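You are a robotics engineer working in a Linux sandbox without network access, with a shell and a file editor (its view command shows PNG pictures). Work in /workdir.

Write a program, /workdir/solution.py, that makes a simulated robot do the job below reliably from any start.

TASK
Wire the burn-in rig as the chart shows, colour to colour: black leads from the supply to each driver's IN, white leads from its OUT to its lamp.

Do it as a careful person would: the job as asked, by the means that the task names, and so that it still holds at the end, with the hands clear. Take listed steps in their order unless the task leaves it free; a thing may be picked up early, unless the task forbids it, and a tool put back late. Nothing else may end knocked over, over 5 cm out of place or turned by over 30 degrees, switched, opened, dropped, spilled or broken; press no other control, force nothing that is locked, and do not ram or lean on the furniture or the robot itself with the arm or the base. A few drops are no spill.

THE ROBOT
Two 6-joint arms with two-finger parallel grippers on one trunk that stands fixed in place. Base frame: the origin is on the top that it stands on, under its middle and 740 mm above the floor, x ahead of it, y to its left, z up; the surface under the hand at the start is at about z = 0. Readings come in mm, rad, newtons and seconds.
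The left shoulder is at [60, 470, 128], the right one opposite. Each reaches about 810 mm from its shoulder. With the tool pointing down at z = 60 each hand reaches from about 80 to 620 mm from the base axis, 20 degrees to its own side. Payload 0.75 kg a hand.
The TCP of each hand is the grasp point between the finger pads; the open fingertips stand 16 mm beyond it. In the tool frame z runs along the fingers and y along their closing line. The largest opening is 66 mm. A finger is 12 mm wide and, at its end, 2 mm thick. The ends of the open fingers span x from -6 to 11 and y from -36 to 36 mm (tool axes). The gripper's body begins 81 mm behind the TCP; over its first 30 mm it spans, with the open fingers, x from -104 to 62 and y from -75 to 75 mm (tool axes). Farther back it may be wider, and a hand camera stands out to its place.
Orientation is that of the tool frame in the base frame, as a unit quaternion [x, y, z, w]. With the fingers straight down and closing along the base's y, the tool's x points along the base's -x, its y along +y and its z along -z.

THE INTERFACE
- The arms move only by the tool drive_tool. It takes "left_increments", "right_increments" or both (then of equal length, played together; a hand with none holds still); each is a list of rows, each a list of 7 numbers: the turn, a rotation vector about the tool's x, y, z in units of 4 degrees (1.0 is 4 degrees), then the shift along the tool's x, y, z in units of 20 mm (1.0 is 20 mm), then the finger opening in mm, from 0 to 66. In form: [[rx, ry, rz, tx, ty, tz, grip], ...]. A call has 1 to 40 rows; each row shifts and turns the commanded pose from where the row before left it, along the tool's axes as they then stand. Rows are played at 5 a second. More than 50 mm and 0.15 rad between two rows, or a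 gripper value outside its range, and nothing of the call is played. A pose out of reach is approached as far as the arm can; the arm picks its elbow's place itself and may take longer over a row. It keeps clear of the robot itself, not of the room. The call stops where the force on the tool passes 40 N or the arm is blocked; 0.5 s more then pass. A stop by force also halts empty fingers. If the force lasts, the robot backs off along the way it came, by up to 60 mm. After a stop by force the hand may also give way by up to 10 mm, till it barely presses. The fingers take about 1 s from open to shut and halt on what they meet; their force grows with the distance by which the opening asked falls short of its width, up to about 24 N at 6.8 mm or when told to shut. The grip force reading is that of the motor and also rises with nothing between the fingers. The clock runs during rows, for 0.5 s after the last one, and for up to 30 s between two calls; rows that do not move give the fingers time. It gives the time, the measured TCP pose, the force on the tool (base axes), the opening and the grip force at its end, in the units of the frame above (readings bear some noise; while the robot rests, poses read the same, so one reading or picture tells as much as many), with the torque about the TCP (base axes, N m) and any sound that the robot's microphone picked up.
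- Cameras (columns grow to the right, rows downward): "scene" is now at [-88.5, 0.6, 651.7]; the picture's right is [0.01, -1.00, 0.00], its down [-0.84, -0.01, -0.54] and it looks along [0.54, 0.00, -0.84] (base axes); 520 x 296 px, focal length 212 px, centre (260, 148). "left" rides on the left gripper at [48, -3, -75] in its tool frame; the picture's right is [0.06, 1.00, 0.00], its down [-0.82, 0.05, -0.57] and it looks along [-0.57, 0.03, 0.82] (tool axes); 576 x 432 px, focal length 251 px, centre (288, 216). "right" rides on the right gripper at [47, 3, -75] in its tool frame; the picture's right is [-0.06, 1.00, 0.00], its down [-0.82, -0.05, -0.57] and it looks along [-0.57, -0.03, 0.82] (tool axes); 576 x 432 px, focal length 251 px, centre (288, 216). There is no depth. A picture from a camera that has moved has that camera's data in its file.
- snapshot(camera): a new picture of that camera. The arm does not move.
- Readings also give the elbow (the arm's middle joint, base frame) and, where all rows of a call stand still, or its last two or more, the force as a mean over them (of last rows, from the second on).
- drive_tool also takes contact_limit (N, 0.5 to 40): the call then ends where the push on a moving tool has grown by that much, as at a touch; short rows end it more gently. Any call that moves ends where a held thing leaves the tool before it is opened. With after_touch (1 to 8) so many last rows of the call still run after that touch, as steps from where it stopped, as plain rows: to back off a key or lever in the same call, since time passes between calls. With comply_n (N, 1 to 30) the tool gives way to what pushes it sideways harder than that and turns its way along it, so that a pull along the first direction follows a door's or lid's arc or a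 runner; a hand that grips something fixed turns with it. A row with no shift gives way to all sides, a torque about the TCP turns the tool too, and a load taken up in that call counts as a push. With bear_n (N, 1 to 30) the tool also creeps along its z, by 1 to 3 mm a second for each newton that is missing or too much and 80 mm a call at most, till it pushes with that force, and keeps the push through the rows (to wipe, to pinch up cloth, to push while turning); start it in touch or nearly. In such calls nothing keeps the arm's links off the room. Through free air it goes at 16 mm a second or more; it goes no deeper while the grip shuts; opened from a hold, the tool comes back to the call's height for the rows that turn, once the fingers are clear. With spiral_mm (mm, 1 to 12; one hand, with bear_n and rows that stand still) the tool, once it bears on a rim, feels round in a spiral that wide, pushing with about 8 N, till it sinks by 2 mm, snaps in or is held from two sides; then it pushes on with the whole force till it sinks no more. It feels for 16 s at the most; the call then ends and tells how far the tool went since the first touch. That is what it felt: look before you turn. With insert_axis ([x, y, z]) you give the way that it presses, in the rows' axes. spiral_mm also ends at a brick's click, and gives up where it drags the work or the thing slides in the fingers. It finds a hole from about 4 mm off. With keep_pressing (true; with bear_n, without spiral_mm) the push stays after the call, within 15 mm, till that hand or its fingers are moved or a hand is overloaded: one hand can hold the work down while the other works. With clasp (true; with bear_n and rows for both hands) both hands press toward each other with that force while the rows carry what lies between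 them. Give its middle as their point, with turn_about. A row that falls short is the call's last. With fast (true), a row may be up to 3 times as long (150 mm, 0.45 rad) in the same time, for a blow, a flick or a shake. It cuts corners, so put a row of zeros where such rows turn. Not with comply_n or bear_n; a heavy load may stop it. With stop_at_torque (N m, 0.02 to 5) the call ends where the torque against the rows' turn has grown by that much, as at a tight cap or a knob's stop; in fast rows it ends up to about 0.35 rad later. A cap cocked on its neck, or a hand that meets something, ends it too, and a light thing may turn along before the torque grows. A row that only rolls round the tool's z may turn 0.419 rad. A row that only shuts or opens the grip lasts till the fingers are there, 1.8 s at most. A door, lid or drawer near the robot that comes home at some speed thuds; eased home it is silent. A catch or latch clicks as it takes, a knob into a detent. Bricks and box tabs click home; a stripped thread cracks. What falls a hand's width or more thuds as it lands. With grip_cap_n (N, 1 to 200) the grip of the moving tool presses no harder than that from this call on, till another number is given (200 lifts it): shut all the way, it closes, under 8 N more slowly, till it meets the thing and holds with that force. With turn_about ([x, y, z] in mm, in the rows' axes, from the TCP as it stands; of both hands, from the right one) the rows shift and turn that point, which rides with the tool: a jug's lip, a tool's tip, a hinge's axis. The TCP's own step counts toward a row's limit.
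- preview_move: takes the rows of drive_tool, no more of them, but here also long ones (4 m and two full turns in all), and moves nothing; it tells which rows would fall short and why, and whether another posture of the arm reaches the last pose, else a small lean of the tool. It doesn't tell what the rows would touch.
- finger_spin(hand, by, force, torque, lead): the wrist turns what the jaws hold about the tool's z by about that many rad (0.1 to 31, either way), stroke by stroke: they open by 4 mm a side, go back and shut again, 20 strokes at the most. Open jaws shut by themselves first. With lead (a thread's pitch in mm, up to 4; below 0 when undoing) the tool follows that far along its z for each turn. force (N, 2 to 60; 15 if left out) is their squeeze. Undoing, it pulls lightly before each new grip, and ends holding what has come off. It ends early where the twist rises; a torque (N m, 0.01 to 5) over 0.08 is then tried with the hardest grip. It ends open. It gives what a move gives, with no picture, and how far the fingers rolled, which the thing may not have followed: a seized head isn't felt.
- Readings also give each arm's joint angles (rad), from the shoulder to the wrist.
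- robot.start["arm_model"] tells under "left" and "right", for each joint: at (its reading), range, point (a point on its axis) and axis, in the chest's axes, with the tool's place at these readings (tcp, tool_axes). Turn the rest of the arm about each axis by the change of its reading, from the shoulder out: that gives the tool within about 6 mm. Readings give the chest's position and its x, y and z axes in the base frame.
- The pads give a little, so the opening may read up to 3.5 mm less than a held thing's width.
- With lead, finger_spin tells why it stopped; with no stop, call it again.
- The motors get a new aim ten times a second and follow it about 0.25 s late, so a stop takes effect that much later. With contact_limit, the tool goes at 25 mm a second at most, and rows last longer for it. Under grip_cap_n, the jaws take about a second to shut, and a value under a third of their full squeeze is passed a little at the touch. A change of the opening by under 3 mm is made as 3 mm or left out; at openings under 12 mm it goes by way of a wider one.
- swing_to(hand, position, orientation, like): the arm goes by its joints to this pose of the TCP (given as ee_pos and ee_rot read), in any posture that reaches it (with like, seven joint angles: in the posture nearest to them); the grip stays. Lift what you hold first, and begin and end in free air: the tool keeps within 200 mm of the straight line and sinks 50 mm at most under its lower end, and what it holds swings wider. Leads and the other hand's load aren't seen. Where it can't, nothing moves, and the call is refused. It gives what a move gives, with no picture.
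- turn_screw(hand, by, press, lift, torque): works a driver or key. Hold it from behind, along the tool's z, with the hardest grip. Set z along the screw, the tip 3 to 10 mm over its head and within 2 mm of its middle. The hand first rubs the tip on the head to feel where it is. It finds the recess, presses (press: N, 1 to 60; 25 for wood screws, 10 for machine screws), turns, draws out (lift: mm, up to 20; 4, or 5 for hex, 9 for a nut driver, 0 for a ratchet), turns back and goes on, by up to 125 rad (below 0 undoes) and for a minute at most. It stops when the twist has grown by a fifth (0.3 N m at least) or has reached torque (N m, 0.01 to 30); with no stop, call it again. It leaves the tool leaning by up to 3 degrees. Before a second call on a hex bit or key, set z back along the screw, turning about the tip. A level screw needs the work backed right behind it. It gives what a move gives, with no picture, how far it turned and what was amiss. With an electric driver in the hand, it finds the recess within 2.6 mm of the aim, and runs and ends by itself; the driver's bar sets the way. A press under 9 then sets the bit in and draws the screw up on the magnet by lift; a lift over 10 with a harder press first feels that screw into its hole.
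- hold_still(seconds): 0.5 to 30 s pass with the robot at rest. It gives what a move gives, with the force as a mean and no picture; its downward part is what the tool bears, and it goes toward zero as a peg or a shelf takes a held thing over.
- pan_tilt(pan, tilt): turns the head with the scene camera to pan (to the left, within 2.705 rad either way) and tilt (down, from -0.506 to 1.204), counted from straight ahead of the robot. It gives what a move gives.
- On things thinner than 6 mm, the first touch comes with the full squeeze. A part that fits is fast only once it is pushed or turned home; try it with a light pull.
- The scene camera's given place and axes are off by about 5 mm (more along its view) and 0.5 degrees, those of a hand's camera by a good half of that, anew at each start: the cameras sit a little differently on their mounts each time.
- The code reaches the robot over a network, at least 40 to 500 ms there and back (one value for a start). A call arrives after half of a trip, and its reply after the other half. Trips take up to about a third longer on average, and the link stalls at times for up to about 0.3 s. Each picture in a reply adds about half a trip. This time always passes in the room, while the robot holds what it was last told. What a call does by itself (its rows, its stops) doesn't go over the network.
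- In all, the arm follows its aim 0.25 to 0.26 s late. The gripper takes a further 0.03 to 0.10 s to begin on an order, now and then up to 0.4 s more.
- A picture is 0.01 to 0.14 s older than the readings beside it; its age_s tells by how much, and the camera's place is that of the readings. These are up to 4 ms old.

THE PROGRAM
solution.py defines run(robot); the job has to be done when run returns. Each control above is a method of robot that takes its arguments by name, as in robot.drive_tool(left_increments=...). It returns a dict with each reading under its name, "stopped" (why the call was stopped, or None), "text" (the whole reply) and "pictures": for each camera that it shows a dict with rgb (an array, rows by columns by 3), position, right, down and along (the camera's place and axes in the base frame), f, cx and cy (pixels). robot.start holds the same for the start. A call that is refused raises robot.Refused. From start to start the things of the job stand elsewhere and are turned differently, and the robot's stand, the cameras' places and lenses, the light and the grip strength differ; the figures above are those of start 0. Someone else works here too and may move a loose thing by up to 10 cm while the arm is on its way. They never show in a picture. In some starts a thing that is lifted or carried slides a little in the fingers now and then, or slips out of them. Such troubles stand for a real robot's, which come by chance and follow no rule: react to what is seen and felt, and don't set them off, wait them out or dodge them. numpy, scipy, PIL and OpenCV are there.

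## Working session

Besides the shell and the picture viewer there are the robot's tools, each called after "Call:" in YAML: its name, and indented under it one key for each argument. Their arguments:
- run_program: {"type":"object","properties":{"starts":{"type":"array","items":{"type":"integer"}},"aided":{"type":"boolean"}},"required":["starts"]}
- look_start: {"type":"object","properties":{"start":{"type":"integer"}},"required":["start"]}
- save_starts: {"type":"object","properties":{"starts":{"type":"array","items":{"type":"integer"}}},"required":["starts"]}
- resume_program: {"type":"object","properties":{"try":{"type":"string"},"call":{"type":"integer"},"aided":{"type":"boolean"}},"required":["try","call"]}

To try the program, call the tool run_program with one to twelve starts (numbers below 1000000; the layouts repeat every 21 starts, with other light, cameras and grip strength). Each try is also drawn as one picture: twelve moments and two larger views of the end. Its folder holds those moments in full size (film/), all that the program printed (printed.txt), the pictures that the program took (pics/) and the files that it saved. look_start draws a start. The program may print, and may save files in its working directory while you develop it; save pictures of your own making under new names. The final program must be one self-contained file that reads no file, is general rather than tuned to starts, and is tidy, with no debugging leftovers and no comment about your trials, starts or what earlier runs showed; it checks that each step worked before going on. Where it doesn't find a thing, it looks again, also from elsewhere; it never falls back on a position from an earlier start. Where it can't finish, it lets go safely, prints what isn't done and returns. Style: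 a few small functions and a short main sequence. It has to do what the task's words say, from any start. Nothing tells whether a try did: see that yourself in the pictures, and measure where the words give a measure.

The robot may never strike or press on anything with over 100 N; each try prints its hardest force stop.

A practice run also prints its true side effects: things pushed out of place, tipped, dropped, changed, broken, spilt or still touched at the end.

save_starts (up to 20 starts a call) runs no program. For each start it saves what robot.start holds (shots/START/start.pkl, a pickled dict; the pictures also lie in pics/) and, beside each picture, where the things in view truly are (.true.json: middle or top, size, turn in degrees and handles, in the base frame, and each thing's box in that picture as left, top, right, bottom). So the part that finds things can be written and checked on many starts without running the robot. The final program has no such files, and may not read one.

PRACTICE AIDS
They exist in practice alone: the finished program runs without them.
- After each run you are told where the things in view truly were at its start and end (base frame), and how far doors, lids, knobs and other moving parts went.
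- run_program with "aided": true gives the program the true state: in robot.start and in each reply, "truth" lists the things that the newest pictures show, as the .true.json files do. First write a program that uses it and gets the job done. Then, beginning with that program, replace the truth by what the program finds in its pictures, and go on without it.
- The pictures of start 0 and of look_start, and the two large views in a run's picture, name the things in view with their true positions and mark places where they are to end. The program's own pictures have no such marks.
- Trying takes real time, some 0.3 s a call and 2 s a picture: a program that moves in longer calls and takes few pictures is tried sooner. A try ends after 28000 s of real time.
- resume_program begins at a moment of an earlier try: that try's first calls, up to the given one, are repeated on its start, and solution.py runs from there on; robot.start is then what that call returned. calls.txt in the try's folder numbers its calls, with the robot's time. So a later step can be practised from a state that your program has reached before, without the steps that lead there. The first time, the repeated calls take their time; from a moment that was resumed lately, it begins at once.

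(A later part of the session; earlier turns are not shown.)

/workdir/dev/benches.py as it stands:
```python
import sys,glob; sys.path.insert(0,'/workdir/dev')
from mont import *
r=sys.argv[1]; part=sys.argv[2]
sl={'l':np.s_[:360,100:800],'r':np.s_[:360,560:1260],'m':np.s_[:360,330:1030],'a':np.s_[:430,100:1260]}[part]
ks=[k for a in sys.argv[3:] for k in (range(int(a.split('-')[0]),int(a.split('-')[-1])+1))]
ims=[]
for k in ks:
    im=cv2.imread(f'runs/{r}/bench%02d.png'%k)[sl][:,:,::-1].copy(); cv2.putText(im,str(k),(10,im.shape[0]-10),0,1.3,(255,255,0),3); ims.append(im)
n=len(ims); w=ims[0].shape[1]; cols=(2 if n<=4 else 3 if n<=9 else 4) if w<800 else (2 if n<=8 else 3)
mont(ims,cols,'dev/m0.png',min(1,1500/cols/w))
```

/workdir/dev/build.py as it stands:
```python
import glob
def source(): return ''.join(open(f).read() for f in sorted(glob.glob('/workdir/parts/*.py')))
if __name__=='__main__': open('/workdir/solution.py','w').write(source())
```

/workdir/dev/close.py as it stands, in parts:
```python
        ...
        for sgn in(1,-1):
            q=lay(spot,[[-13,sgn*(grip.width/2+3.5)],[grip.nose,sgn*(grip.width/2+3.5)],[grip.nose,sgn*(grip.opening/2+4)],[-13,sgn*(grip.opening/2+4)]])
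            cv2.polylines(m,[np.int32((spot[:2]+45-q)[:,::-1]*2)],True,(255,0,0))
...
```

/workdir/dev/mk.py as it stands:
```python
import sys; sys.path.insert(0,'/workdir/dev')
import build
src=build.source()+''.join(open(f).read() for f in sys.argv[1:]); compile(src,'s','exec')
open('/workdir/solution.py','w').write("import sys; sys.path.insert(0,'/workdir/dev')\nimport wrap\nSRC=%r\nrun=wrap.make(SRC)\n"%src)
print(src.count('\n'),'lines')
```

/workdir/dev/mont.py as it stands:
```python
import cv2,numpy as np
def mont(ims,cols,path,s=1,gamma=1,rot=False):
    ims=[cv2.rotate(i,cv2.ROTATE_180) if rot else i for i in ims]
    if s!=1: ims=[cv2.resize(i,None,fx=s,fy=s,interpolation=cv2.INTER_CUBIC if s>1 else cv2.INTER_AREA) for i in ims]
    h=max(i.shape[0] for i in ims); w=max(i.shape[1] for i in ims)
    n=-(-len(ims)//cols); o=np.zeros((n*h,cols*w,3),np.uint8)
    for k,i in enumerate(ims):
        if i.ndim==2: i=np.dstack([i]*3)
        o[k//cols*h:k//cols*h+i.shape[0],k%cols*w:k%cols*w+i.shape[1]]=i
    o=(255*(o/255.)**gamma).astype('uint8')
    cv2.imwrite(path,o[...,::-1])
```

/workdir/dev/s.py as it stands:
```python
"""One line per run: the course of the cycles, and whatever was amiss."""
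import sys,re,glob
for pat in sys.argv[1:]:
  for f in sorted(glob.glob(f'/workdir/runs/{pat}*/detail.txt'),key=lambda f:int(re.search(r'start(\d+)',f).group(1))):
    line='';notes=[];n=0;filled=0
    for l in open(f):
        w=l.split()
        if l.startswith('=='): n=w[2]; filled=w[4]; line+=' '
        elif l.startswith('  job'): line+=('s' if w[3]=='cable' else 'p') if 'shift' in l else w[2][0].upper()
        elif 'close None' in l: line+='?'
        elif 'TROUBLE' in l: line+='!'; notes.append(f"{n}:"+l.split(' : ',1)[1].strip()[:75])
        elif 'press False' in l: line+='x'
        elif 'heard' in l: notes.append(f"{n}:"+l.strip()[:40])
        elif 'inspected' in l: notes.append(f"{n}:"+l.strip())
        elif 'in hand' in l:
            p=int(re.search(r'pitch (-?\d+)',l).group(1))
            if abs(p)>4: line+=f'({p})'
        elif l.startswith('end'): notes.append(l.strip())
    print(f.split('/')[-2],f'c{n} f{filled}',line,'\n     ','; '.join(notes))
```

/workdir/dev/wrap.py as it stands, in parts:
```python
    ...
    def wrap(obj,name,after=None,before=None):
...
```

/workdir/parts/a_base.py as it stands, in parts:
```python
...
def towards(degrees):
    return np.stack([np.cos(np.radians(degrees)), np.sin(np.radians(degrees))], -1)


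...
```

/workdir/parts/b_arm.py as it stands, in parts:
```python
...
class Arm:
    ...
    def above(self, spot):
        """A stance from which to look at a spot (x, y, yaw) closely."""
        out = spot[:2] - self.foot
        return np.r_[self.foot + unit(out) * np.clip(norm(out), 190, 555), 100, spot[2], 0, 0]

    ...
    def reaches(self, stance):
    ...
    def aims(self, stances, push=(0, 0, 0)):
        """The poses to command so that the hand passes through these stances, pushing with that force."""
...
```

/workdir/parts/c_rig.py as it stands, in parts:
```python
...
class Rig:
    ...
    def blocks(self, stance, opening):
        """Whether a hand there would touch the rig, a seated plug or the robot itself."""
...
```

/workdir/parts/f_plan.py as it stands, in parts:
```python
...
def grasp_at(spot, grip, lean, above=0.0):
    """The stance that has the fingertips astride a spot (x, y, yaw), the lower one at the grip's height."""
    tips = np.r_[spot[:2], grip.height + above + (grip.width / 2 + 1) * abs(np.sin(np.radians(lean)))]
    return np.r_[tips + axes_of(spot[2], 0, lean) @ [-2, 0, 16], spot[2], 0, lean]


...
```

Call:
run_program:
  starts: [1,2,3,4,5,10]
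  aided: true

```text
start 1: the program ran to its end; ended at 2551 s after 1693 calls; force stops 1, the hardest at 44 N; side effects: none; picture: runs/023_start1/film.png
truly, at the start (base frame, mm): black lead middle [404.0, 172.0, 3.0]; round plug middle [402.0, 328.0, 6.0], turned 0.0 degrees; round plug middle [402.0, 16.0, 6.0], turned -180.0 degrees; black lead middle [272.0, -103.0, 3.0]; round plug middle [286.0, 52.0, 6.0], turned -6.0 degrees; round plug middle [255.0, -259.0, 6.0], turned 174.0 degrees; black lead middle [380.0, 333.0, 3.0]; round plug middle [372.0, 489.0, 6.0], turned 2.0 degrees; round plug middle [385.0, 177.0, 6.0], turned -178.0 degrees; black lead middle [359.0, -64.0, 3.0]; round plug middle [335.0, 91.0, 6.0], turned 8.0 degrees; round plug middle [380.0, -218.0, 6.0], turned -172.0 degrees; white lead middle [233.0, 300.0, 3.0]; flat plug middle [273.0, 482.0, 6.0], turned -13.0 degrees; flat plug middle [190.0, 119.0, 6.0], turned 167.0 degrees; white lead middle [189.0, -208.0, 3.0]
truly, at the end (base frame, mm): black lead middle [340.0, 164.0, 18.0]; round plug middle [407.0, 257.0, 36.0], turned -90.0 degrees; round plug middle [407.0, 71.0, 35.0], turned -90.0 degrees; black lead middle [341.0, -61.0, 20.0]; round plug middle [407.0, 29.0, 37.0], turned -89.0 degrees; round plug middle [407.0, -156.0, 36.0], turned -93.0 degrees; black lead middle [332.0, 128.0, 28.0]; round plug middle [407.0, 113.0, 36.0], turned -90.0 degrees; black lead middle [348.0, -66.0, 19.0]; round plug middle [407.0, -13.0, 36.0], turned -90.0 degrees; round plug middle [407.0, -67.0, 37.0], turned -90.0 degrees; white lead middle [314.0, 376.0, 17.0]; flat plug middle [407.0, 453.0, 36.0], turned -90.0 degrees; white lead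 middle [308.0, -234.0, 19.0]; white lead middle [315.0, 290.0, 18.0]; flat plug middle [407.0, 369.0, 36.0], turned -90.0 degrees
Looking again: the left hand holds 0.0 mm and not 14
Looking again: the left hand holds 0.0 mm and not 14
Looking again: the right arm did not get there: stopped in row 19 (right hand): the force on the tool passed its limit at 44 N (the readings are from after the stop); the commanded pose is now the measured one
All eight leads are plugged in.

start 2: the program ran to its end; ended at 2731 s after 1769 calls; force stops 0; side effects: none; picture: runs/023_start2/film.png
truly, at the start (base frame, mm): black lead middle [292.0, 149.0, 3.0]; round plug middle [279.0, 303.0, 6.0], turned -4.0 degrees; round plug middle [292.0, -6.0, 6.0], turned 175.0 degrees; black lead middle [377.0, -303.0, 4.0]; round plug middle [335.0, -152.0, 6.0], turned 15.0 degrees; round plug middle [408.0, -456.0, 6.0], turned -174.0 degrees; black lead middle [393.0, 133.0, 3.0]; round plug middle [388.0, 290.0, 6.0], turned 1.0 degrees; round plug middle [395.0, -23.0, 6.0], turned -179.0 degrees; black lead middle [364.0, -239.0, 3.0]; round plug middle [382.0, -84.0, 6.0], turned -4.0 degrees; round plug middle [353.0, -395.0, 6.0], turned 179.0 degrees; white lead middle [282.0, 251.0, 4.0]; flat plug middle [250.0, 74.0, 6.0], turned -168.0 degrees; white lead middle [215.0, -359.0, 3.0]; flat plug middle [257.0, -178.0, 6.0], turned -13.0 degrees
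truly, at the end (base frame, mm): black lead middle [338.0, 71.0, 22.0]; round plug middle [407.0, 157.0, 36.0], turned -90.0 degrees; round plug middle [405.0, -28.0, 36.0], turned -92.0 degrees; black lead middle [337.0, -166.0, 25.0]; round plug middle [407.0, -71.0, 36.0], turned -89.0 degrees; black lead middle [329.0, 32.0, 29.0]; round plug middle [407.0, 13.0, 36.0], turned -91.0 degrees; black lead middle [324.0, -148.0, 22.0]; round plug middle [407.0, -113.0, 36.0], turned 90.0 degrees; round plug middle [406.0, -167.0, 36.0], turned 90.0 degrees; white lead middle [315.0, 188.0, 17.0]; white lead middle [331.0, -330.0, 22.0]; flat plug middle [407.0, -209.0, 36.0], turned -90.0 degrees; flat plug middle [406.0, -453.0, 36.0], turned -90.0 degrees; white lead middle [313.0, 276.0, 18.0]; flat plug middle [407.0, 353.0, 36.0], turned -90.0 degrees
All eight leads are plugged in.

start 3: the program ran to its end; ended at 3626 s after 2407 calls; force stops 0; side effects: none; picture: runs/023_start3/film.png
truly, at the start (base frame, mm): black lead middle [331.0, 177.0, 3.0]; round plug middle [282.0, 326.0, 6.0], turned 18.0 degrees; round plug middle [378.0, 28.0, 6.0], turned -162.0 degrees; black lead middle [371.0, -197.0, 3.0]; round plug middle [360.0, -41.0, 6.0], turned 4.0 degrees; round plug middle [379.0, -353.0, 6.0], turned -176.0 degrees; black lead middle [366.0, 314.0, 4.0]; round plug middle [390.0, 467.0, 6.0], turned -3.0 degrees; round plug middle [317.0, 167.0, 6.0], turned 162.0 degrees; black lead middle [314.0, -150.0, 3.0]; round plug middle [318.0, 6.0, 6.0], turned -2.0 degrees; round plug middle [308.0, -306.0, 6.0], turned 178.0 degrees; white lead middle [176.0, 256.0, 3.0]; flat plug middle [193.0, 441.0, 6.0],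 turned -6.0 degrees; flat plug middle [155.0, 71.0, 6.0], turned 174.0 degrees; white lead middle [196.0, -128.0, 3.0]
truly, at the end (base frame, mm): black lead middle [324.0, 137.0, 18.0]; round plug middle [407.0, 113.0, 35.0], turned -90.0 degrees; round plug middle [407.0, 167.0, 36.0], turned -90.0 degrees; black lead middle [337.0, -64.0, 26.0]; round plug middle [406.0, 29.0, 36.0], turned -89.0 degrees; round plug middle [407.0, -157.0, 36.0], turned -90.0 degrees; black lead middle [336.0, 169.0, 27.0]; round plug middle [407.0, 257.0, 36.0], turned -5.0 degrees; round plug middle [407.0, 72.0, 36.0], turned 60.0 degrees; black lead middle [324.0, -47.0, 19.0]; round plug middle [407.0, -13.0, 36.0], turned -90.0 degrees; round plug middle [407.0, -67.0, 36.0], turned -90.0 degrees; white lead middle [313.0, 288.0, 23.0]; flat plug middle [407.0, 369.0, 36.0], turned -89.0 degrees; flat plug middle [407.0, 209.0, 35.0], turned -90.0 degrees; white lead middle [330.0, -231.0, 26.0]
Looking again: the left hand holds 0.0 mm and not 14
All eight leads are plugged in.

start 4: the program ran to its end; ended at 3090 s after 1736 calls; force stops 0; side effects: none; picture: runs/023_start4/film.png
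truly, at the start (base frame, mm): black lead middle [291.0, 121.0, 3.0]; round plug middle [255.0, 273.0, 6.0], turned 13.0 degrees; round plug middle [325.0, -31.0, 6.0], turned -167.0 degrees; black lead middle [227.0, -232.0, 3.0]; round plug middle [224.0, -76.0, 6.0], turned 0.0 degrees; round plug middle [226.0, -388.0, 6.0], turned -180.0 degrees; black lead middle [310.0, 281.0, 3.0]; round plug middle [308.0, 125.0, 6.0], turned 179.0 degrees; black lead middle [321.0, -276.0, 3.0]; round plug middle [340.0, -121.0, 6.0], turned -8.0 degrees; round plug middle [299.0, -431.0, 6.0], turned 172.0 degrees; white lead middle [185.0, 305.0, 3.0]; flat plug middle [208.0, 490.0, 6.0], turned -8.0 degrees; flat plug middle [159.0, 121.0, 6.0], turned 172.0 degrees; white lead middle [271.0, -338.0, 3.0]; flat plug middle [255.0, -153.0, 6.0], turned 4.0 degrees
truly, at the end (base frame, mm): black lead middle [287.0, 114.0, 25.0]; round plug middle [357.0, 207.0, 36.0], turned -90.0 degrees; round plug middle [357.0, 21.0, 35.0], turned -90.0 degrees; black lead middle [273.0, -96.0, 23.0]; round plug middle [357.0, -63.0, 36.0], turned -90.0 degrees; round plug middle [357.0, -117.0, 36.0], turned -89.0 degrees; black lead middle [274.0, 97.0, 19.0]; round plug middle [357.0, 117.0, 36.0], turned -90.0 degrees; round plug middle [357.0, 63.0, 36.0], turned -90.0 degrees; black lead middle [288.0, -115.0, 24.0]; round plug middle [357.0, -21.0, 36.0], turned -89.0 degrees; round plug middle [357.0, -207.0, 36.0], turned -90.0 degrees; white lead middle [253.0, 283.0, 13.0]; flat plug middle [208.0, 461.0, 6.0], turned 9.0 degrees; flat plug middle [357.0, 159.0, 35.0], turned -90.0 degrees; white lead middle [281.0, -281.0, 24.0]
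Not done: no plug is in the green lamp's socket for the white lead, the red lamp's socket for the white lead, the green driver's socket for the white lead, the blue driver's socket for the white lead, the blue lamp's socket for the white lead

start 5: the program ran to its end; ended at 3171 s after 1954 calls; force stops 0; side effects: none; picture: runs/023_start5/film.png
truly, at the start (base frame, mm): black lead middle [370.0, 287.0, 3.0]; round plug middle [374.0, 443.0, 6.0], turned -2.0 degrees; round plug middle [362.0, 131.0, 6.0], turned 178.0 degrees; black lead middle [280.0, -199.0, 4.0]; round plug middle [275.0, -43.0, 6.0], turned 3.0 degrees; round plug middle [280.0, -355.0, 6.0], turned -178.0 degrees; black lead middle [385.0, 143.0, 3.0]; round plug middle [389.0, 299.0, 6.0], turned -2.0 degrees; round plug middle [377.0, -13.0, 6.0], turned 178.0 degrees; black lead middle [357.0, -115.0, 3.0]; round plug middle [315.0, 35.0, 6.0], turned 15.0 degrees; round plug middle [397.0, -266.0, 6.0], turned -165.0 degrees; white lead middle [160.0, 255.0, 3.0]; flat plug middle [183.0, 439.0, 6.0], turned -8.0 degrees; flat plug middle [134.0, 71.0, 6.0], turned 172.0 degrees; white lead middle [124.0, -98.0, 3.0]
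truly, at the end (base frame, mm): black lead middle [339.0, 163.0, 17.0]; round plug middle [407.0, 256.0, 36.0], turned -88.0 degrees; round plug middle [407.0, 71.0, 36.0], turned -91.0 degrees; black lead middle [341.0, -69.0, 27.0]; round plug middle [407.0, -157.0, 36.0], turned -89.0 degrees; round plug middle [407.0, 29.0, 36.0], turned -89.0 degrees; black lead middle [327.0, 156.0, 19.0]; round plug middle [407.0, 113.0, 37.0], turned -90.0 degrees; black lead middle [324.0, -47.0, 18.0]; round plug middle [407.0, -13.0, 36.0], turned -90.0 degrees; round plug middle [407.0, -67.0, 36.0], turned -89.0 degrees; white lead middle [313.0, 376.0, 18.0]; flat plug middle [407.0, 453.0, 36.0], turned -90.0 degrees; white lead middle [358.0, -215.0, 30.0]; flat plug middle [407.0, -109.0, 36.0], turned -90.0 degrees; flat plug middle [406.0, -352.0, 36.0], turned -93.0 degrees
Looking again: the right hand holds 0.0 mm and not 14
Looking again: the right hand holds 0.0 mm and not 14
Looking again: the right hand holds 0.0 mm and not 14
All eight leads are plugged in.

start 10: the program ran to its end; ended at 2687 s after 1651 calls; force stops 0; side effects: none; picture: runs/023_start10/film.png
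truly, at the start (base frame, mm): black lead middle [280.0, 234.0, 3.0]; round plug middle [268.0, 390.0, 6.0], turned 4.0 degrees; round plug middle [289.0, 78.0, 6.0], turned -176.0 degrees; black lead middle [248.0, -141.0, 4.0]; round plug middle [284.0, 10.0, 6.0], turned -6.0 degrees; round plug middle [213.0, -291.0, 6.0], turned 180.0 degrees; black lead middle [353.0, 246.0, 3.0]; round plug middle [336.0, 402.0, 6.0], turned 6.0 degrees; round plug middle [366.0, 91.0, 6.0], turned -174.0 degrees; black lead middle [306.0, -162.0, 3.0]; round plug middle [322.0, -7.0, 6.0], turned -7.0 degrees; round plug middle [287.0, -317.0, 6.0], turned 173.0 degrees; white lead middle [325.0, 369.0, 3.0]; flat plug middle [268.0, 546.0, 6.0], turned 17.0 degrees; flat plug middle [379.0, 191.0, 6.0], turned -163.0 degrees; white lead middle [129.0, -65.0, 3.0]
truly, at the end (base frame, mm): black lead middle [338.0, 164.0, 23.0]; round plug middle [407.0, 257.0, 36.0], turned -90.0 degrees; round plug middle [407.0, 71.0, 36.0], turned -90.0 degrees; black lead middle [323.0, -45.0, 23.0]; round plug middle [407.0, -13.0, 36.0], turned -90.0 degrees; round plug middle [407.0, -67.0, 36.0], turned -90.0 degrees; black lead middle [323.0, 138.0, 21.0]; round plug middle [407.0, 113.0, 36.0], turned -90.0 degrees; black lead middle [338.0, -64.0, 24.0]; round plug middle [407.0, 29.0, 36.0], turned -90.0 degrees; round plug middle [407.0, -157.0, 36.0], turned -90.0 degrees; white lead middle [315.0, 373.0, 18.0]; flat plug middle [407.0, 453.0, 36.0], turned -90.0 degrees; white lead middle [308.0, -235.0, 19.0]; flat plug middle [406.0, -270.0, 36.0], turned -89.0 degrees; white lead middle [315.0, 289.0, 17.0]
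All eight leads are plugged in.
```

```bash
cd /workdir && python3 dev/s.py 023; grep -h -E "SHORT|no way" runs/023*/detail.txt | cut -c1-140 | head -20
```

```text
023_start1 c27 f15  p! p p?p! p p p?s! p p?p s B B B?B B B B B B W W W Wx W W W s s W 
      1:the left hand holds 0.0 mm and not 14; 3:the left hand holds 0.0 mm and not 14; 6:the right arm did not get there: stopped in row 19 (right hand): the force ; 7:inspected 0; 27:inspected 16; end real 1305 cpu 154
023_start2 c29 f15  p p B s p?s B?s?s B B B p p B B?s s?s B p p B B W W W W W s W p W W 
      29:inspected 16; end real 1345 cpu 153
023_start3 c42 f15  p p B B B B p p p p?p?p?s p p?p p! p p B B?s B s B p?s B?s s p?s?s s p s B?s s p B W W W W W W?s W?s W p W W 
      13:the left hand holds 0.0 mm and not 14; 13:inspected 4; 27:inspected 7; 42:inspected 16; end real 1772 cpu 201
023_start4 c31 f11  p B B B B p p p B p?s B B B W W W p p?p p?p s p?p p p p p p p?p p p p p 
      23:inspected 11; end real 1376 cpu 150
023_start5 c33 f15  p B p! p?p?p p B B?p! p?p B B?s s?s?p?p?s s?s B?s B(10) p B p! s B B B W W W?p W p?s W W W p W s W 
      3:the right hand holds 0.0 mm and not 14; 7:the right hand holds 0.0 mm and not 14; 17:the right hand holds 0.0 mm and not 14; 33:inspected 16; end real 1522 cpu 175
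023_start10 c27 f15  B B?s B B B p?p p p p?s?s p?p p?p p?p B B p?p p p?s B B W W W W W W W W 
      12:inspected 4; 27:inspected 16; end real 1282 cpu 151
  no way r [-234.2 -409.9   15.3   85.6    0.     0. ] [-132.1 -478.6   17.8   49.6    0.     0. ]
  no way r [-242.9 -300.3   17.   -85.9    0.     0. ] [ -75 -319   70    0    0    0]
  no way r [-205.6 -376.9   15.3   61.6    0.     0. ] [-143.6 -377.9   17.8   59.5    0.     0. ]
  no way r [-242.9 -300.3   17.   -85.7    0.     0. ] [ -75 -319   70    0    0    0]
  no way l [-153.   400.7   15.3  -81.5    0.     0. ] [-88.9 401.5  17.8 -77.5   0.    0. ]
  no way l [-153.6  426.9   15.6   98.5    0.    12. ] [-91.3 427.6  18.1 102.5   0.   12. ]
  no way l [-152.9  400.6   15.3  -81.6    0.     0. ] [-88.7 401.4  17.8 -77.5   0.    0. ]
  no way l [-153.4  426.8   15.6   98.4    0.    12. ] [-91.1 427.5  18.1 102.5   0.   12. ]
  no way l [-152.9  400.9   15.3  -81.4    0.     0. ] [-88.8 401.6  17.8 -77.5   0.    0. ]
  no way l [-153.5  427.1   15.6   98.6    0.    12. ] [-91.2 427.7  18.1 102.5   0.   12. ]
  no way l [-153.   400.4   15.3  -81.5    0.     0. ] [-88.9 401.1  17.8 -77.5   0.    0. ]
  no way l [-153.6  426.6   15.6   98.5    0.    12. ] [-91.3 427.2  18.1 102.5   0.   12. ]
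  no way l [-152.8  400.9   15.3  -81.4    0.     0. ] [-88.8 401.6  17.8 -77.5   0.    0. ]
  no way l [-153.4  427.1   15.6   98.6    0.    12. ] [-91.1 427.7  18.1 102.5   0.   12. ]
  no way l [-152.9  400.8   15.3  -81.5    0.     0. ] [-88.8 401.5  17.8 -77.5   0.    0. ]
  no way l [-153.5  427.    15.6   98.5    0.    12. ] [-91.2 427.6  18.1 102.5   0.   12. ]
  no way l [-153.1  400.5   15.3  -81.4    0.     0. ] [-89.  401.3  17.8 -77.4   0.    0. ]
  no way l [-153.7  426.7   15.6   98.6    0.    12. ] [-91.4 427.4  18.1 102.6   0.   12. ]
  no way l [-152.8  400.8   15.3  -77.8    0.     0. ] [-88.4 401.7  17.8 -73.5   0.    0. ]
  no way l [-153.8  426.9   15.6   98.2    0.    12. ] [-91.3 427.6  18.1 102.5   0.   12. ]
```

```bash
cd /workdir && grep -v "leads" runs/023_start4/detail.txt | awk '/== cycle 16 /,/== cycle 19 /' | cut -c1-140; python3 dev/benches.py 023_start4 a 14-22 && echo ok
```

```text
== cycle 16 filled 10 t 1594.3 call 931 real 820
  job l white plug [-211.2  120.4  -98. ] lean 0.0 -> 159 [-75 159   0   0]
   close [1.2 1.  0.8]
   held 12.7 off [-0.3  1.5  0.3 -0.  -0.2 -0.1]
   in hand [-3.4  0.  11.3] -> [-4.   0.4 11. ] pitch -1 gap 12.7 hole [ 0.   0.1 -0.1]
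   felt 1.0
   press True 8.6 [1.5, -2.6, -1.6]
== cycle 17 filled 11 t 1815.7 call 1002 real 880
  no way l [-153.   400.7   15.3  -81.5    0.     0. ] [-88.9 401.5  17.8 -77.5   0.    0. ]
  no way l [-153.6  426.9   15.6   98.5    0.    12. ] [-91.3 427.6  18.1 102.5   0.   12. ]
  job l white plug [-271.1   46.6  -87.6] lean -12.0 -> shift [-189.1   88.3  -99.4   -6. ]
   close [ 1.5  0.2 -0.8]
   held 12.9 off [ 0.4 -0.2  1.9  0.1 -0.2 -0. ]
== cycle 18 filled 11 t 1896.5 call 1049 real 914
  no way l [-152.9  400.6   15.3  -81.6    0.     0. ] [-88.7 401.4  17.8 -77.5   0.    0. ]
  no way l [-153.4  426.8   15.6   98.4    0.    12. ] [-91.1 427.5  18.1 102.5   0.   12. ]
  job l white plug [-227.6  -22.1  -74.7] lean 0.0 -> shift [-248.   -80.2  -79.4    0. ]
   close None
  job r white plug [-257.7 -280.1   80.4] lean 0.0 -> shift [-216.8 -301.9  115.9    0. ]
   close [ 1.8 -1.1  0.8]
   held 12.7 off [-0.3 -0.1 -0.9 -0.4  0.5 -0.1]
== cycle 19 filled 11 t 1958.0 call 1098 real 950
ok
```

View /workdir/dev/m0.png

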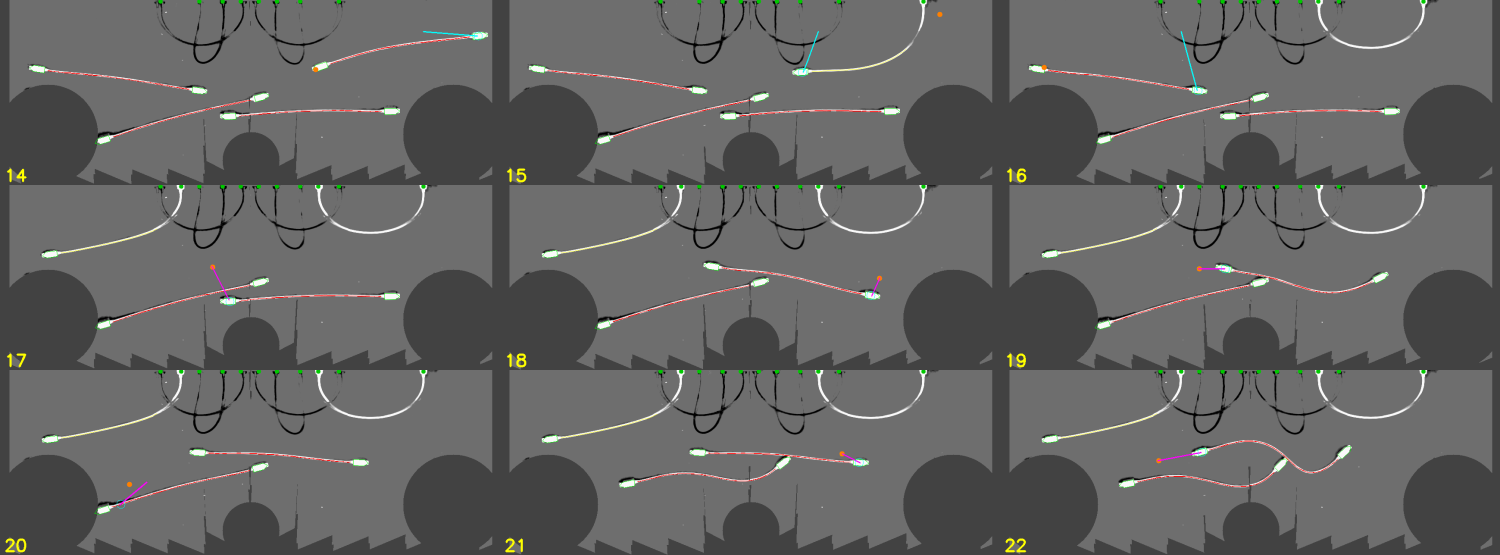

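```bash
cd /workdir && cat > dev/x_map.py <<'E'

def wire(rig):
    arm = rig.arms[0]
    out = open("map.txt", "w")
    def test(st):
        try:
            rows = arm.rows(arm.aims(arm.way([arm.above(st[[0, 1, 3]]), st], 160)), scale=6)
            t = arm.robot.preview_move(left_increments=rows)["text"]
        except (Trouble, arm.robot.Refused) as e:
            return "X", str(e)
        return ("." if "short" not in t else "b" if "body" in t else "l" if "limit" in t else "o"), t
    texts = {}
    for az in (10, -40, -90):
        for rel in (0, 45, 90, 135, 180, -45, -90, -135):
            line = ""
            for lean in (-22, 0, 22):
                for r in (130, 145, 160, 175, 190, 205):
                    yaw = wrap(az + rel, az)
                    st = grasp_at(np.r_[arm.foot + r * towards(az), yaw], BY_PLUG, lean)
                    c, t = test(st); texts[c] = t; line += c if arm.reaches(st) and not rig.blocks(st, 24) else {".": ":", "b": "B", "l": "L", "o": "O", "X": "X"}[c]
                line += "  "
            print(az, rel, line, file=out, flush=True)
    print("mast", file=out)
    for az in (0, 45, 90):
        for yaw in (0, 90, -90, -180):
            line = ""
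            for lean in (-32, 0, 32):
                for r in (90, 110, 130, 150, 170, 190):
                    st = grasp_at(np.r_[rig.mast + r * towards(az), yaw], BY_PLUG, lean)
                    c, t = test(st); texts[c] = t; line += c if arm.reaches(st) and not rig.blocks(st, 24) else {".": ":", "b": "B", "l": "L", "o": "O", "X": "X"}[c]
                line += "  "
            print(az, yaw, line, file=out, flush=True)
    print(texts, file=out)
    rig.filled = set(range(16))
E
python3 dev/mk.py dev/x_map.py; for k in 3 10; do grep -E "job|close|TROUBLE|== cycle" runs/023_start$k/detail.txt | awk '/== cycle/{printf "\n%s ",$3} /job/{printf "| %s %s %s ",$2,$3,$4; sub(/.*(plug|cable) /,""); gsub(/ +/," "); printf "%s",$0} /close None/{printf " NONE"} /TROUBLE/{printf " !!"}' | sed 's/\.[0-9]*//g' | cut -c1-230 | head -34; done
```

```text
1125 lines

1 | l black plug [-42 -22 -69] lean 12 -> shift [-283 -59 -113 6 ]
2 | r black plug [ -38 -403 97] lean -12 -> shift [-100 -565 85 -6 ]
3 | r black plug [-102 -42 86] lean 0 -> -63 [-75 -63 0 0]
4 | r black plug [-115 -317 -84] lean 0 -> -117 [ -75 -117 0 0]
5 | r black plug [ -70 -253 78] lean 0 -> -21 [-75 -21 0 15]
6 | r black plug [-123 -271 -87] lean 0 -> -207 [ -75 -207 0 0]
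7 | l black plug [-42 389 63] lean -12 -> shift [-84 428 72 -6 ]
8 | l black plug [-133 207 -110 ] lean 0 -> shift [-152 249 -112 0 ]
9 | l black plug [-156 253 -109] lean 0 -> shift [-397 235 -65 0 ]
10 | l black plug [-111 402 52 ] lean 0 -> shift [-73 380 43 0 ] NONE| l black plug [-307 157 -132] lean 0 -> shift [-346 99 -127 0 ] NONE| l white plug [-31 114 -71] lean 22 -> shift [-193 76 -95 11 ] NONE| l black cable [-143 36
11 | l black plug [-267 -32 -96] lean 0 -> shift [-268 -70 -68 0 ]
12 | l white plug [-31 114 -70] lean 22 -> shift [-193 77 -95 11 ] NONE| l white plug [-153 467 -74] lean 0 -> shift [-154 429 -68 0 ]
13 | l white plug [-19 82 -64] lean 32 -> shift [-204 62 -67 16 ] !!
14 | l black plug [-298 165 -128] lean 0 -> shift [-217 107 -118 0 ]
15 | l black plug [-264 -74 -66] lean 0 -> shift [-265 -112 -69 0 ]
16 | l black plug [-260 -116 -67] lean 0 -> 117 [-75 117 0 0]
17 | l black plug [-316 178 -200 ] lean 0 -> 63 [-75 63 0 0] NONE| l black cable [-285 167 -20 ] lean 0 -> shift [-266 136 -4 0 ]
18 | l black plug [-305 142 -159 ] lean 0 -> 63 [-75 63 0 0]
19 | l white cable [-47 160 -69 ] lean 0 -> shift [-306 195 -127 0 ]
20 | l black plug [-214 107 -84] lean 0 -> 21 [-75 21 0 0]
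21 | l black plug [-112 281 -97] lean 0 -> shift [-72 283 -81 0 ] NONE| l black cable [-117 240 -97] lean 0 -> shift [-66 242 -81 0 ]
22 | l black plug [-63 282 85] lean 0 -> 207 [-75 207 0 0] NONE| l black cable [-67 241 -94] lean 0 -> shift [-109 225 -69 0 ]
23 | l black cable [-112 214 -95] lean 0 -> shift [-67 236 -89 0 ]
24 | l black plug [ -56 287 -103] lean 0 -> shift [-116 269 -71 0 ] NONE| l black cable [-78 167 -87] lean 0 -> shift [-73 155 -55 0 ] NONE| l black cable [ -68 236 -103] lean 0 -> shift [-100 219 -71 0 ]
25 | l black cable [-109 163 -98 ] lean 0 -> shift [-58 185 -91 0 ]
26 | l white plug [-170 86 -4 ] lean 0 -> shift [-272 -34 38 0 ]
27 | l black cable [-146 197 -123] lean 0 -> shift [ -98 236 -112 0 ]
28 | l black plug [-78 270 61] lean 0 -> 207 [-75 207 0 0] NONE| l black cable [ -98 233 -118] lean 0 -> shift [-123 233 -67 0 ]
29 | l black cable [-127 200 -95] lean 0 -> shift [-63 203 -76 0 ]
30 | l black plug [-70 274 -83] lean 0 -> shift [-130 276 -69 0 ]
31 | l black plug [-130 275 113] lean 0 -> 207 [-75 207 0 0]
32 | r white plug [-146 -371 -81] lean 0 -> -319 [ -75 -319 0 0]
33 | r white plug [-186 -23 102] lean 0 -> -249 [ -75 -249 0 0]

1 | r black plug [-96 -55 78 ] lean 0 -> -21 [-75 -21 0 15]
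2 | r black plug [-134 -269 -92] lean 0 -> -207 [ -75 -207 0 0] NONE| r black cable [-133 -237 87] lean 0 -> shift [ -87 -239 76 0 ]
3 | r black plug [ -95 -270 -89] lean 0 -> -207 [ -75 -207 0 0]
4 | r black plug [-134 -40 82 ] lean 0 -> -63 [-75 -63 0 0]
5 | r black plug [-188 -292 -107] lean 0 -> -117 [ -75 -117 0 0]
6 | l white plug [-38 140 -71] lean 12 -> shift [-359 143 -120 6 ] NONE| l black plug [-130 27 -85] lean 0 -> shift [-190 -11 -96 0 ]
7 | l white plug [-151 495 105] lean 0 -> shift [-70 453 95 0 ]
8 | l black plug [-50 36 -82] lean 0 -> shift [-349 197 -150 0 ]
9 | l white plug [-28 117 -48 ] lean 22 -> shift [-289 140 -124 11 ] NONE| l black cable [-112 317 53] lean 0 -> shift [-143 350 68 0 ] NONE| l black cable [-131 293 49] lean 0 -> shift [-155 323 64 0 ]
10 | l black plug [-109 378 47] lean 0 -> shift [-170 456 56 0 ] NONE| l black plug [-343 194 -165] lean 0 -> shift [-381 175 -143 0 ]
11 | l white plug [-27 116 -48 ] lean 22 -> shift [-309 140 -126 11 ] NONE| l black plug [-383 172 -145] lean 0 -> shift [-362 134 -135 0 ]
12 | l white plug [-28 116 -48] lean 22 -> shift [-348 200 -136 11 ] NONE| l black plug [-367 129 -140 ] lean 0 -> shift [-386 171 -143 0 ]
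13 | l black plug [-150 294 67] lean 0 -> 207 [-75 207 0 0]
14 | l black plug [-188 -18 -106] lean 0 -> 21 [-75 21 0 0]
15 | l white plug [-28 116 -48] lean 22 -> shift [-191 57 -76 11 ] NONE| l black plug [-391 168 -147] lean 0 -> shift [-189 -9 -128 0 ]
16 | l black plug [-191 -12 -123] lean 0 -> shift [-210 -50 -100 0 ]
17 | l white plug [-28 116 -48 ] lean 22 -> shift [-329 180 -132 11 ] NONE| l white cable [-97 215 -64 ] lean 0 -> shift [-234 257 -148 0 ]
18 | l black plug [-152 254 78] lean 0 -> 117 [-75 117 0 0]
19 | l black plug [-215 -76 -101] lean 0 -> 63 [-75 63 0 0]
20 | l white plug [-166 401 81] lean 0 -> 319 [-75 319 0 0]
21 | l white plug [-214 43 -102] lean 0 -> 159 [-75 159 0 0]
22 | l white plug [-71 455 94] lean 0 -> 403 [-75 403 0 0]
23 | l white plug [-176 112 -90] lean 0 -> 249 [-75 249 0 0]
24 | r white plug [-179 -84 60 ] lean 0 -> -159 [ -75 -159 0 0]
25 | r white plug [-179 -435 -98 ] lean 0 -> -403 [ -75 -403 0 0]
26 | r white plug [-254 -297 -78] lean 0 -> -319 [ -75 -319 0 0]
27 | r white plug [-270 -75 123] lean 0 -> -249 [ -75 -249 0 0]
```

Call:
run_program:
  starts: [4]
  aided: true

```text
start 4: the program ran to its end; ended at 316 s after 694 calls; force stops 0; side effects: none; picture: runs/024_start4/film.png
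truly, at the start (base frame, mm): black lead middle [291.0, 121.0, 3.0]; round plug middle [255.0, 273.0, 6.0], turned 13.0 degrees; round plug middle [325.0, -31.0, 6.0], turned -167.0 degrees; black lead middle [227.0, -232.0, 3.0]; round plug middle [224.0, -76.0, 6.0], turned 0.0 degrees; round plug middle [226.0, -388.0, 6.0], turned -180.0 degrees; black lead middle [310.0, 281.0, 3.0]; round plug middle [308.0, 125.0, 6.0], turned 179.0 degrees; black lead middle [321.0, -276.0, 3.0]; round plug middle [340.0, -121.0, 6.0], turned -8.0 degrees; round plug middle [299.0, -431.0, 6.0], turned 172.0 degrees; white lead middle [185.0, 305.0, 3.0]; flat plug middle [208.0, 490.0, 6.0], turned -8.0 degrees; flat plug middle [159.0, 121.0, 6.0], turned 172.0 degrees; white lead middle [271.0, -338.0, 3.0]; flat plug middle [255.0, -153.0, 6.0], turned 4.0 degrees
truly, at the end (base frame, mm): black lead middle [291.0, 121.0, 3.0]; round plug middle [255.0, 273.0, 6.0], turned 13.0 degrees; round plug middle [325.0, -31.0, 6.0], turned -167.0 degrees; black lead middle [227.0, -232.0, 3.0]; round plug middle [224.0, -76.0, 6.0], turned 0.0 degrees; round plug middle [226.0, -388.0, 6.0], turned -180.0 degrees; black lead middle [310.0, 281.0, 3.0]; round plug middle [311.0, 438.0, 6.0], turned -1.0 degrees; round plug middle [308.0, 125.0, 6.0], turned 179.0 degrees; black lead middle [321.0, -276.0, 3.0]; round plug middle [340.0, -121.0, 6.0], turned -8.0 degrees; round plug middle [299.0, -431.0, 6.0], turned 172.0 degrees; white lead middle [185.0, 305.0, 3.0]; flat plug middle [208.0, 490.0, 6.0], turned -8.0 degrees; flat plug middle [159.0, 121.0, 6.0], turned 172.0 degrees; white lead middle [271.0, -338.0, 3.0]
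All eight leads are plugged in.
```

```bash
cd /workdir && cut -c1-900 runs/024_start4/map.txt; python3 dev/benches.py 023_start3 l 7-18 && echo ok
```

```text
10 0 BBB...  BB:...  BBB...  
10 45 BBBBb.  BBBb..  BBB...  
10 90 BBBBBb  BBBb..  BB....  
10 135 BBBBOO  BBB...  B:....  
10 180 BOOOoo  OOOOOO  OOOOOO  
10 -45 BB:...  BBB...  BBBBb.  
10 -90 BB....  BBBb..  BBBBBb  
10 -135 BB....  BBBb..  BBBBOO  
-40 0 B::...  B::...  BB:...  
-40 45 BBBB..  BBBb..  BBB...  
-40 90 BBBBBb  BBBb..  BB....  
-40 135 BBBBOO  BBB...  BB....  
-40 180 BBOOoo  OOOOOO  OOOOOO  
-40 -45 BB:...  BBB...  BBBBb.  
-40 -90 BB....  BBBb..  BBBBBb  
-40 -135 BBb...  BBBb..  BBBBOO  
-90 0 BB:...  B::...  BBB...  
-90 45 BBBB..  BBB...  BB:...  
-90 90 BBBBBb  BBB...  BB....  
-90 135 BBBBOO  BBB...  BB....  
-90 180 BBOOoo  OOOOOO  OOOOOO  
-90 -45 BB:...  BBBb..  BBBBb.  
-90 -90 BB....  BBB...  BBBBBb  
-90 -135 BB....  BBB...  BBBBOO  
mast
0 0 ......  :.....  ....::  
0 90 OOOOOO  B:::..  ......  
0 -90 ......  B:....  BBBB..  
0 -180 b...::  BB:...  ......  
45 0 ......  B.....  BB:...  
45 90 OOOOOO  OO:::.  o.....  
45 -90 ......  B.....  BBB:..  
45 -180 BBBB..  B.....  ......  
90 0 ....::  B:....  BBBB..  
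90 90 OOOOOO  OOOOOO  oooooo  
90 -90 ......  BBB...  bbb...  
90 -180 BBBB..  B:....  ......  
{'b': "left hand would fall short: row 7 (row 7: the arm would meet the robot's body; short by 81.0 mm and 0.017 rad; no clear posture reaches the last pose from here; it does with the tool turned by [-0.349, -0.384, 0.0] rad about the base axes)", '.': 'every row is in reach', 'o': 'left hand would fall short: row 3, 4 (row 3: joint 6 at its end (1 is at the shoulder); short by 42.0 mm and 0.175 rad; another posture of the arm reaches the last pose)'}
ok
```

View /workdir/dev/m0.png

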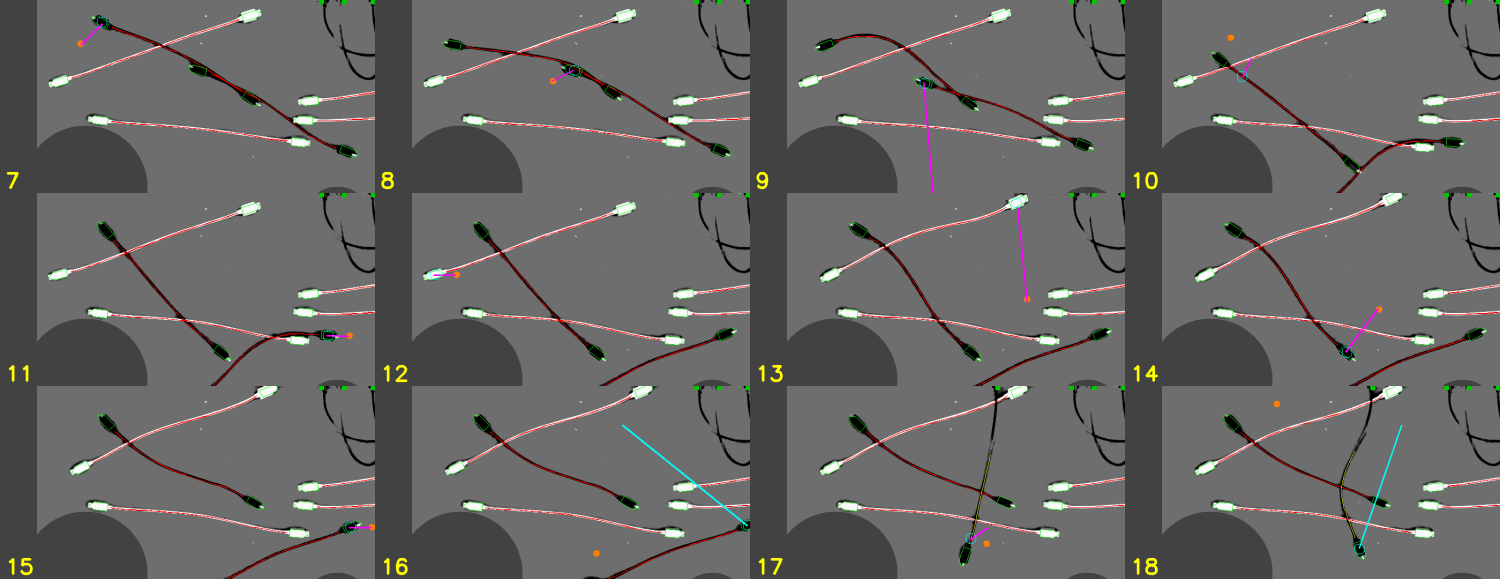

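```bash
cd /workdir && sed -i 's/grip.width\/2+3.5/grip.width\/2+5/g' dev/close.py && python3 dev/close.py '023_start3:*' '023_start10:*' '023_start2:*'; grep -h -B3 "holds 0.0" runs/023*/detail.txt | grep -E "job|held" | cut -c1-120
```

```text
21
  job l black plug [-18.  -31.8 -86. ] lean 32.0 -> shift [-338.8   73.  -146.5   16. ]
   held 0.0 off [ 0.1 -3.1  9.4 -0.3  1.   0.5]
  job l black plug [-17.5 279.8 -94. ] lean 32.0 -> shift [-341.5  157.   -30.8   16. ]
   held 0.0 off [ 0.8 -4.   8.5 -0.3  0.   1.1]
  job l white plug [-19.2  82.1 -64.8] lean 32.0 -> shift [-204.    62.3  -67.1   16. ]
   held 0.0 off [-1.4 -1.5  8.2 -0.1  0.6 -0. ]
  job r black plug [ -22.4 -315.   107.5] lean -32.0 -> shift [ -46.3 -537.8  101.6  -16. ]
   held 0.0 off [ 0.9  1.7  6.1 -0.6  0.4 -1. ]
  job r black plug [ -15.5 -315.   100. ] lean -32.0 -> shift [ -78.8 -378.5  112.6  -16. ]
   held 0.0 off [-1.   3.   6.5  0.3  0.2 -1.2]
  job r black plug [ -22.4 -302.2  -51.9] lean 32.0 -> shift [ -66.6 -319.8  -96.    16. ]
   held 0.0 off [-0.6  1.1  4.7  0.1 -0.1  0.8]
```

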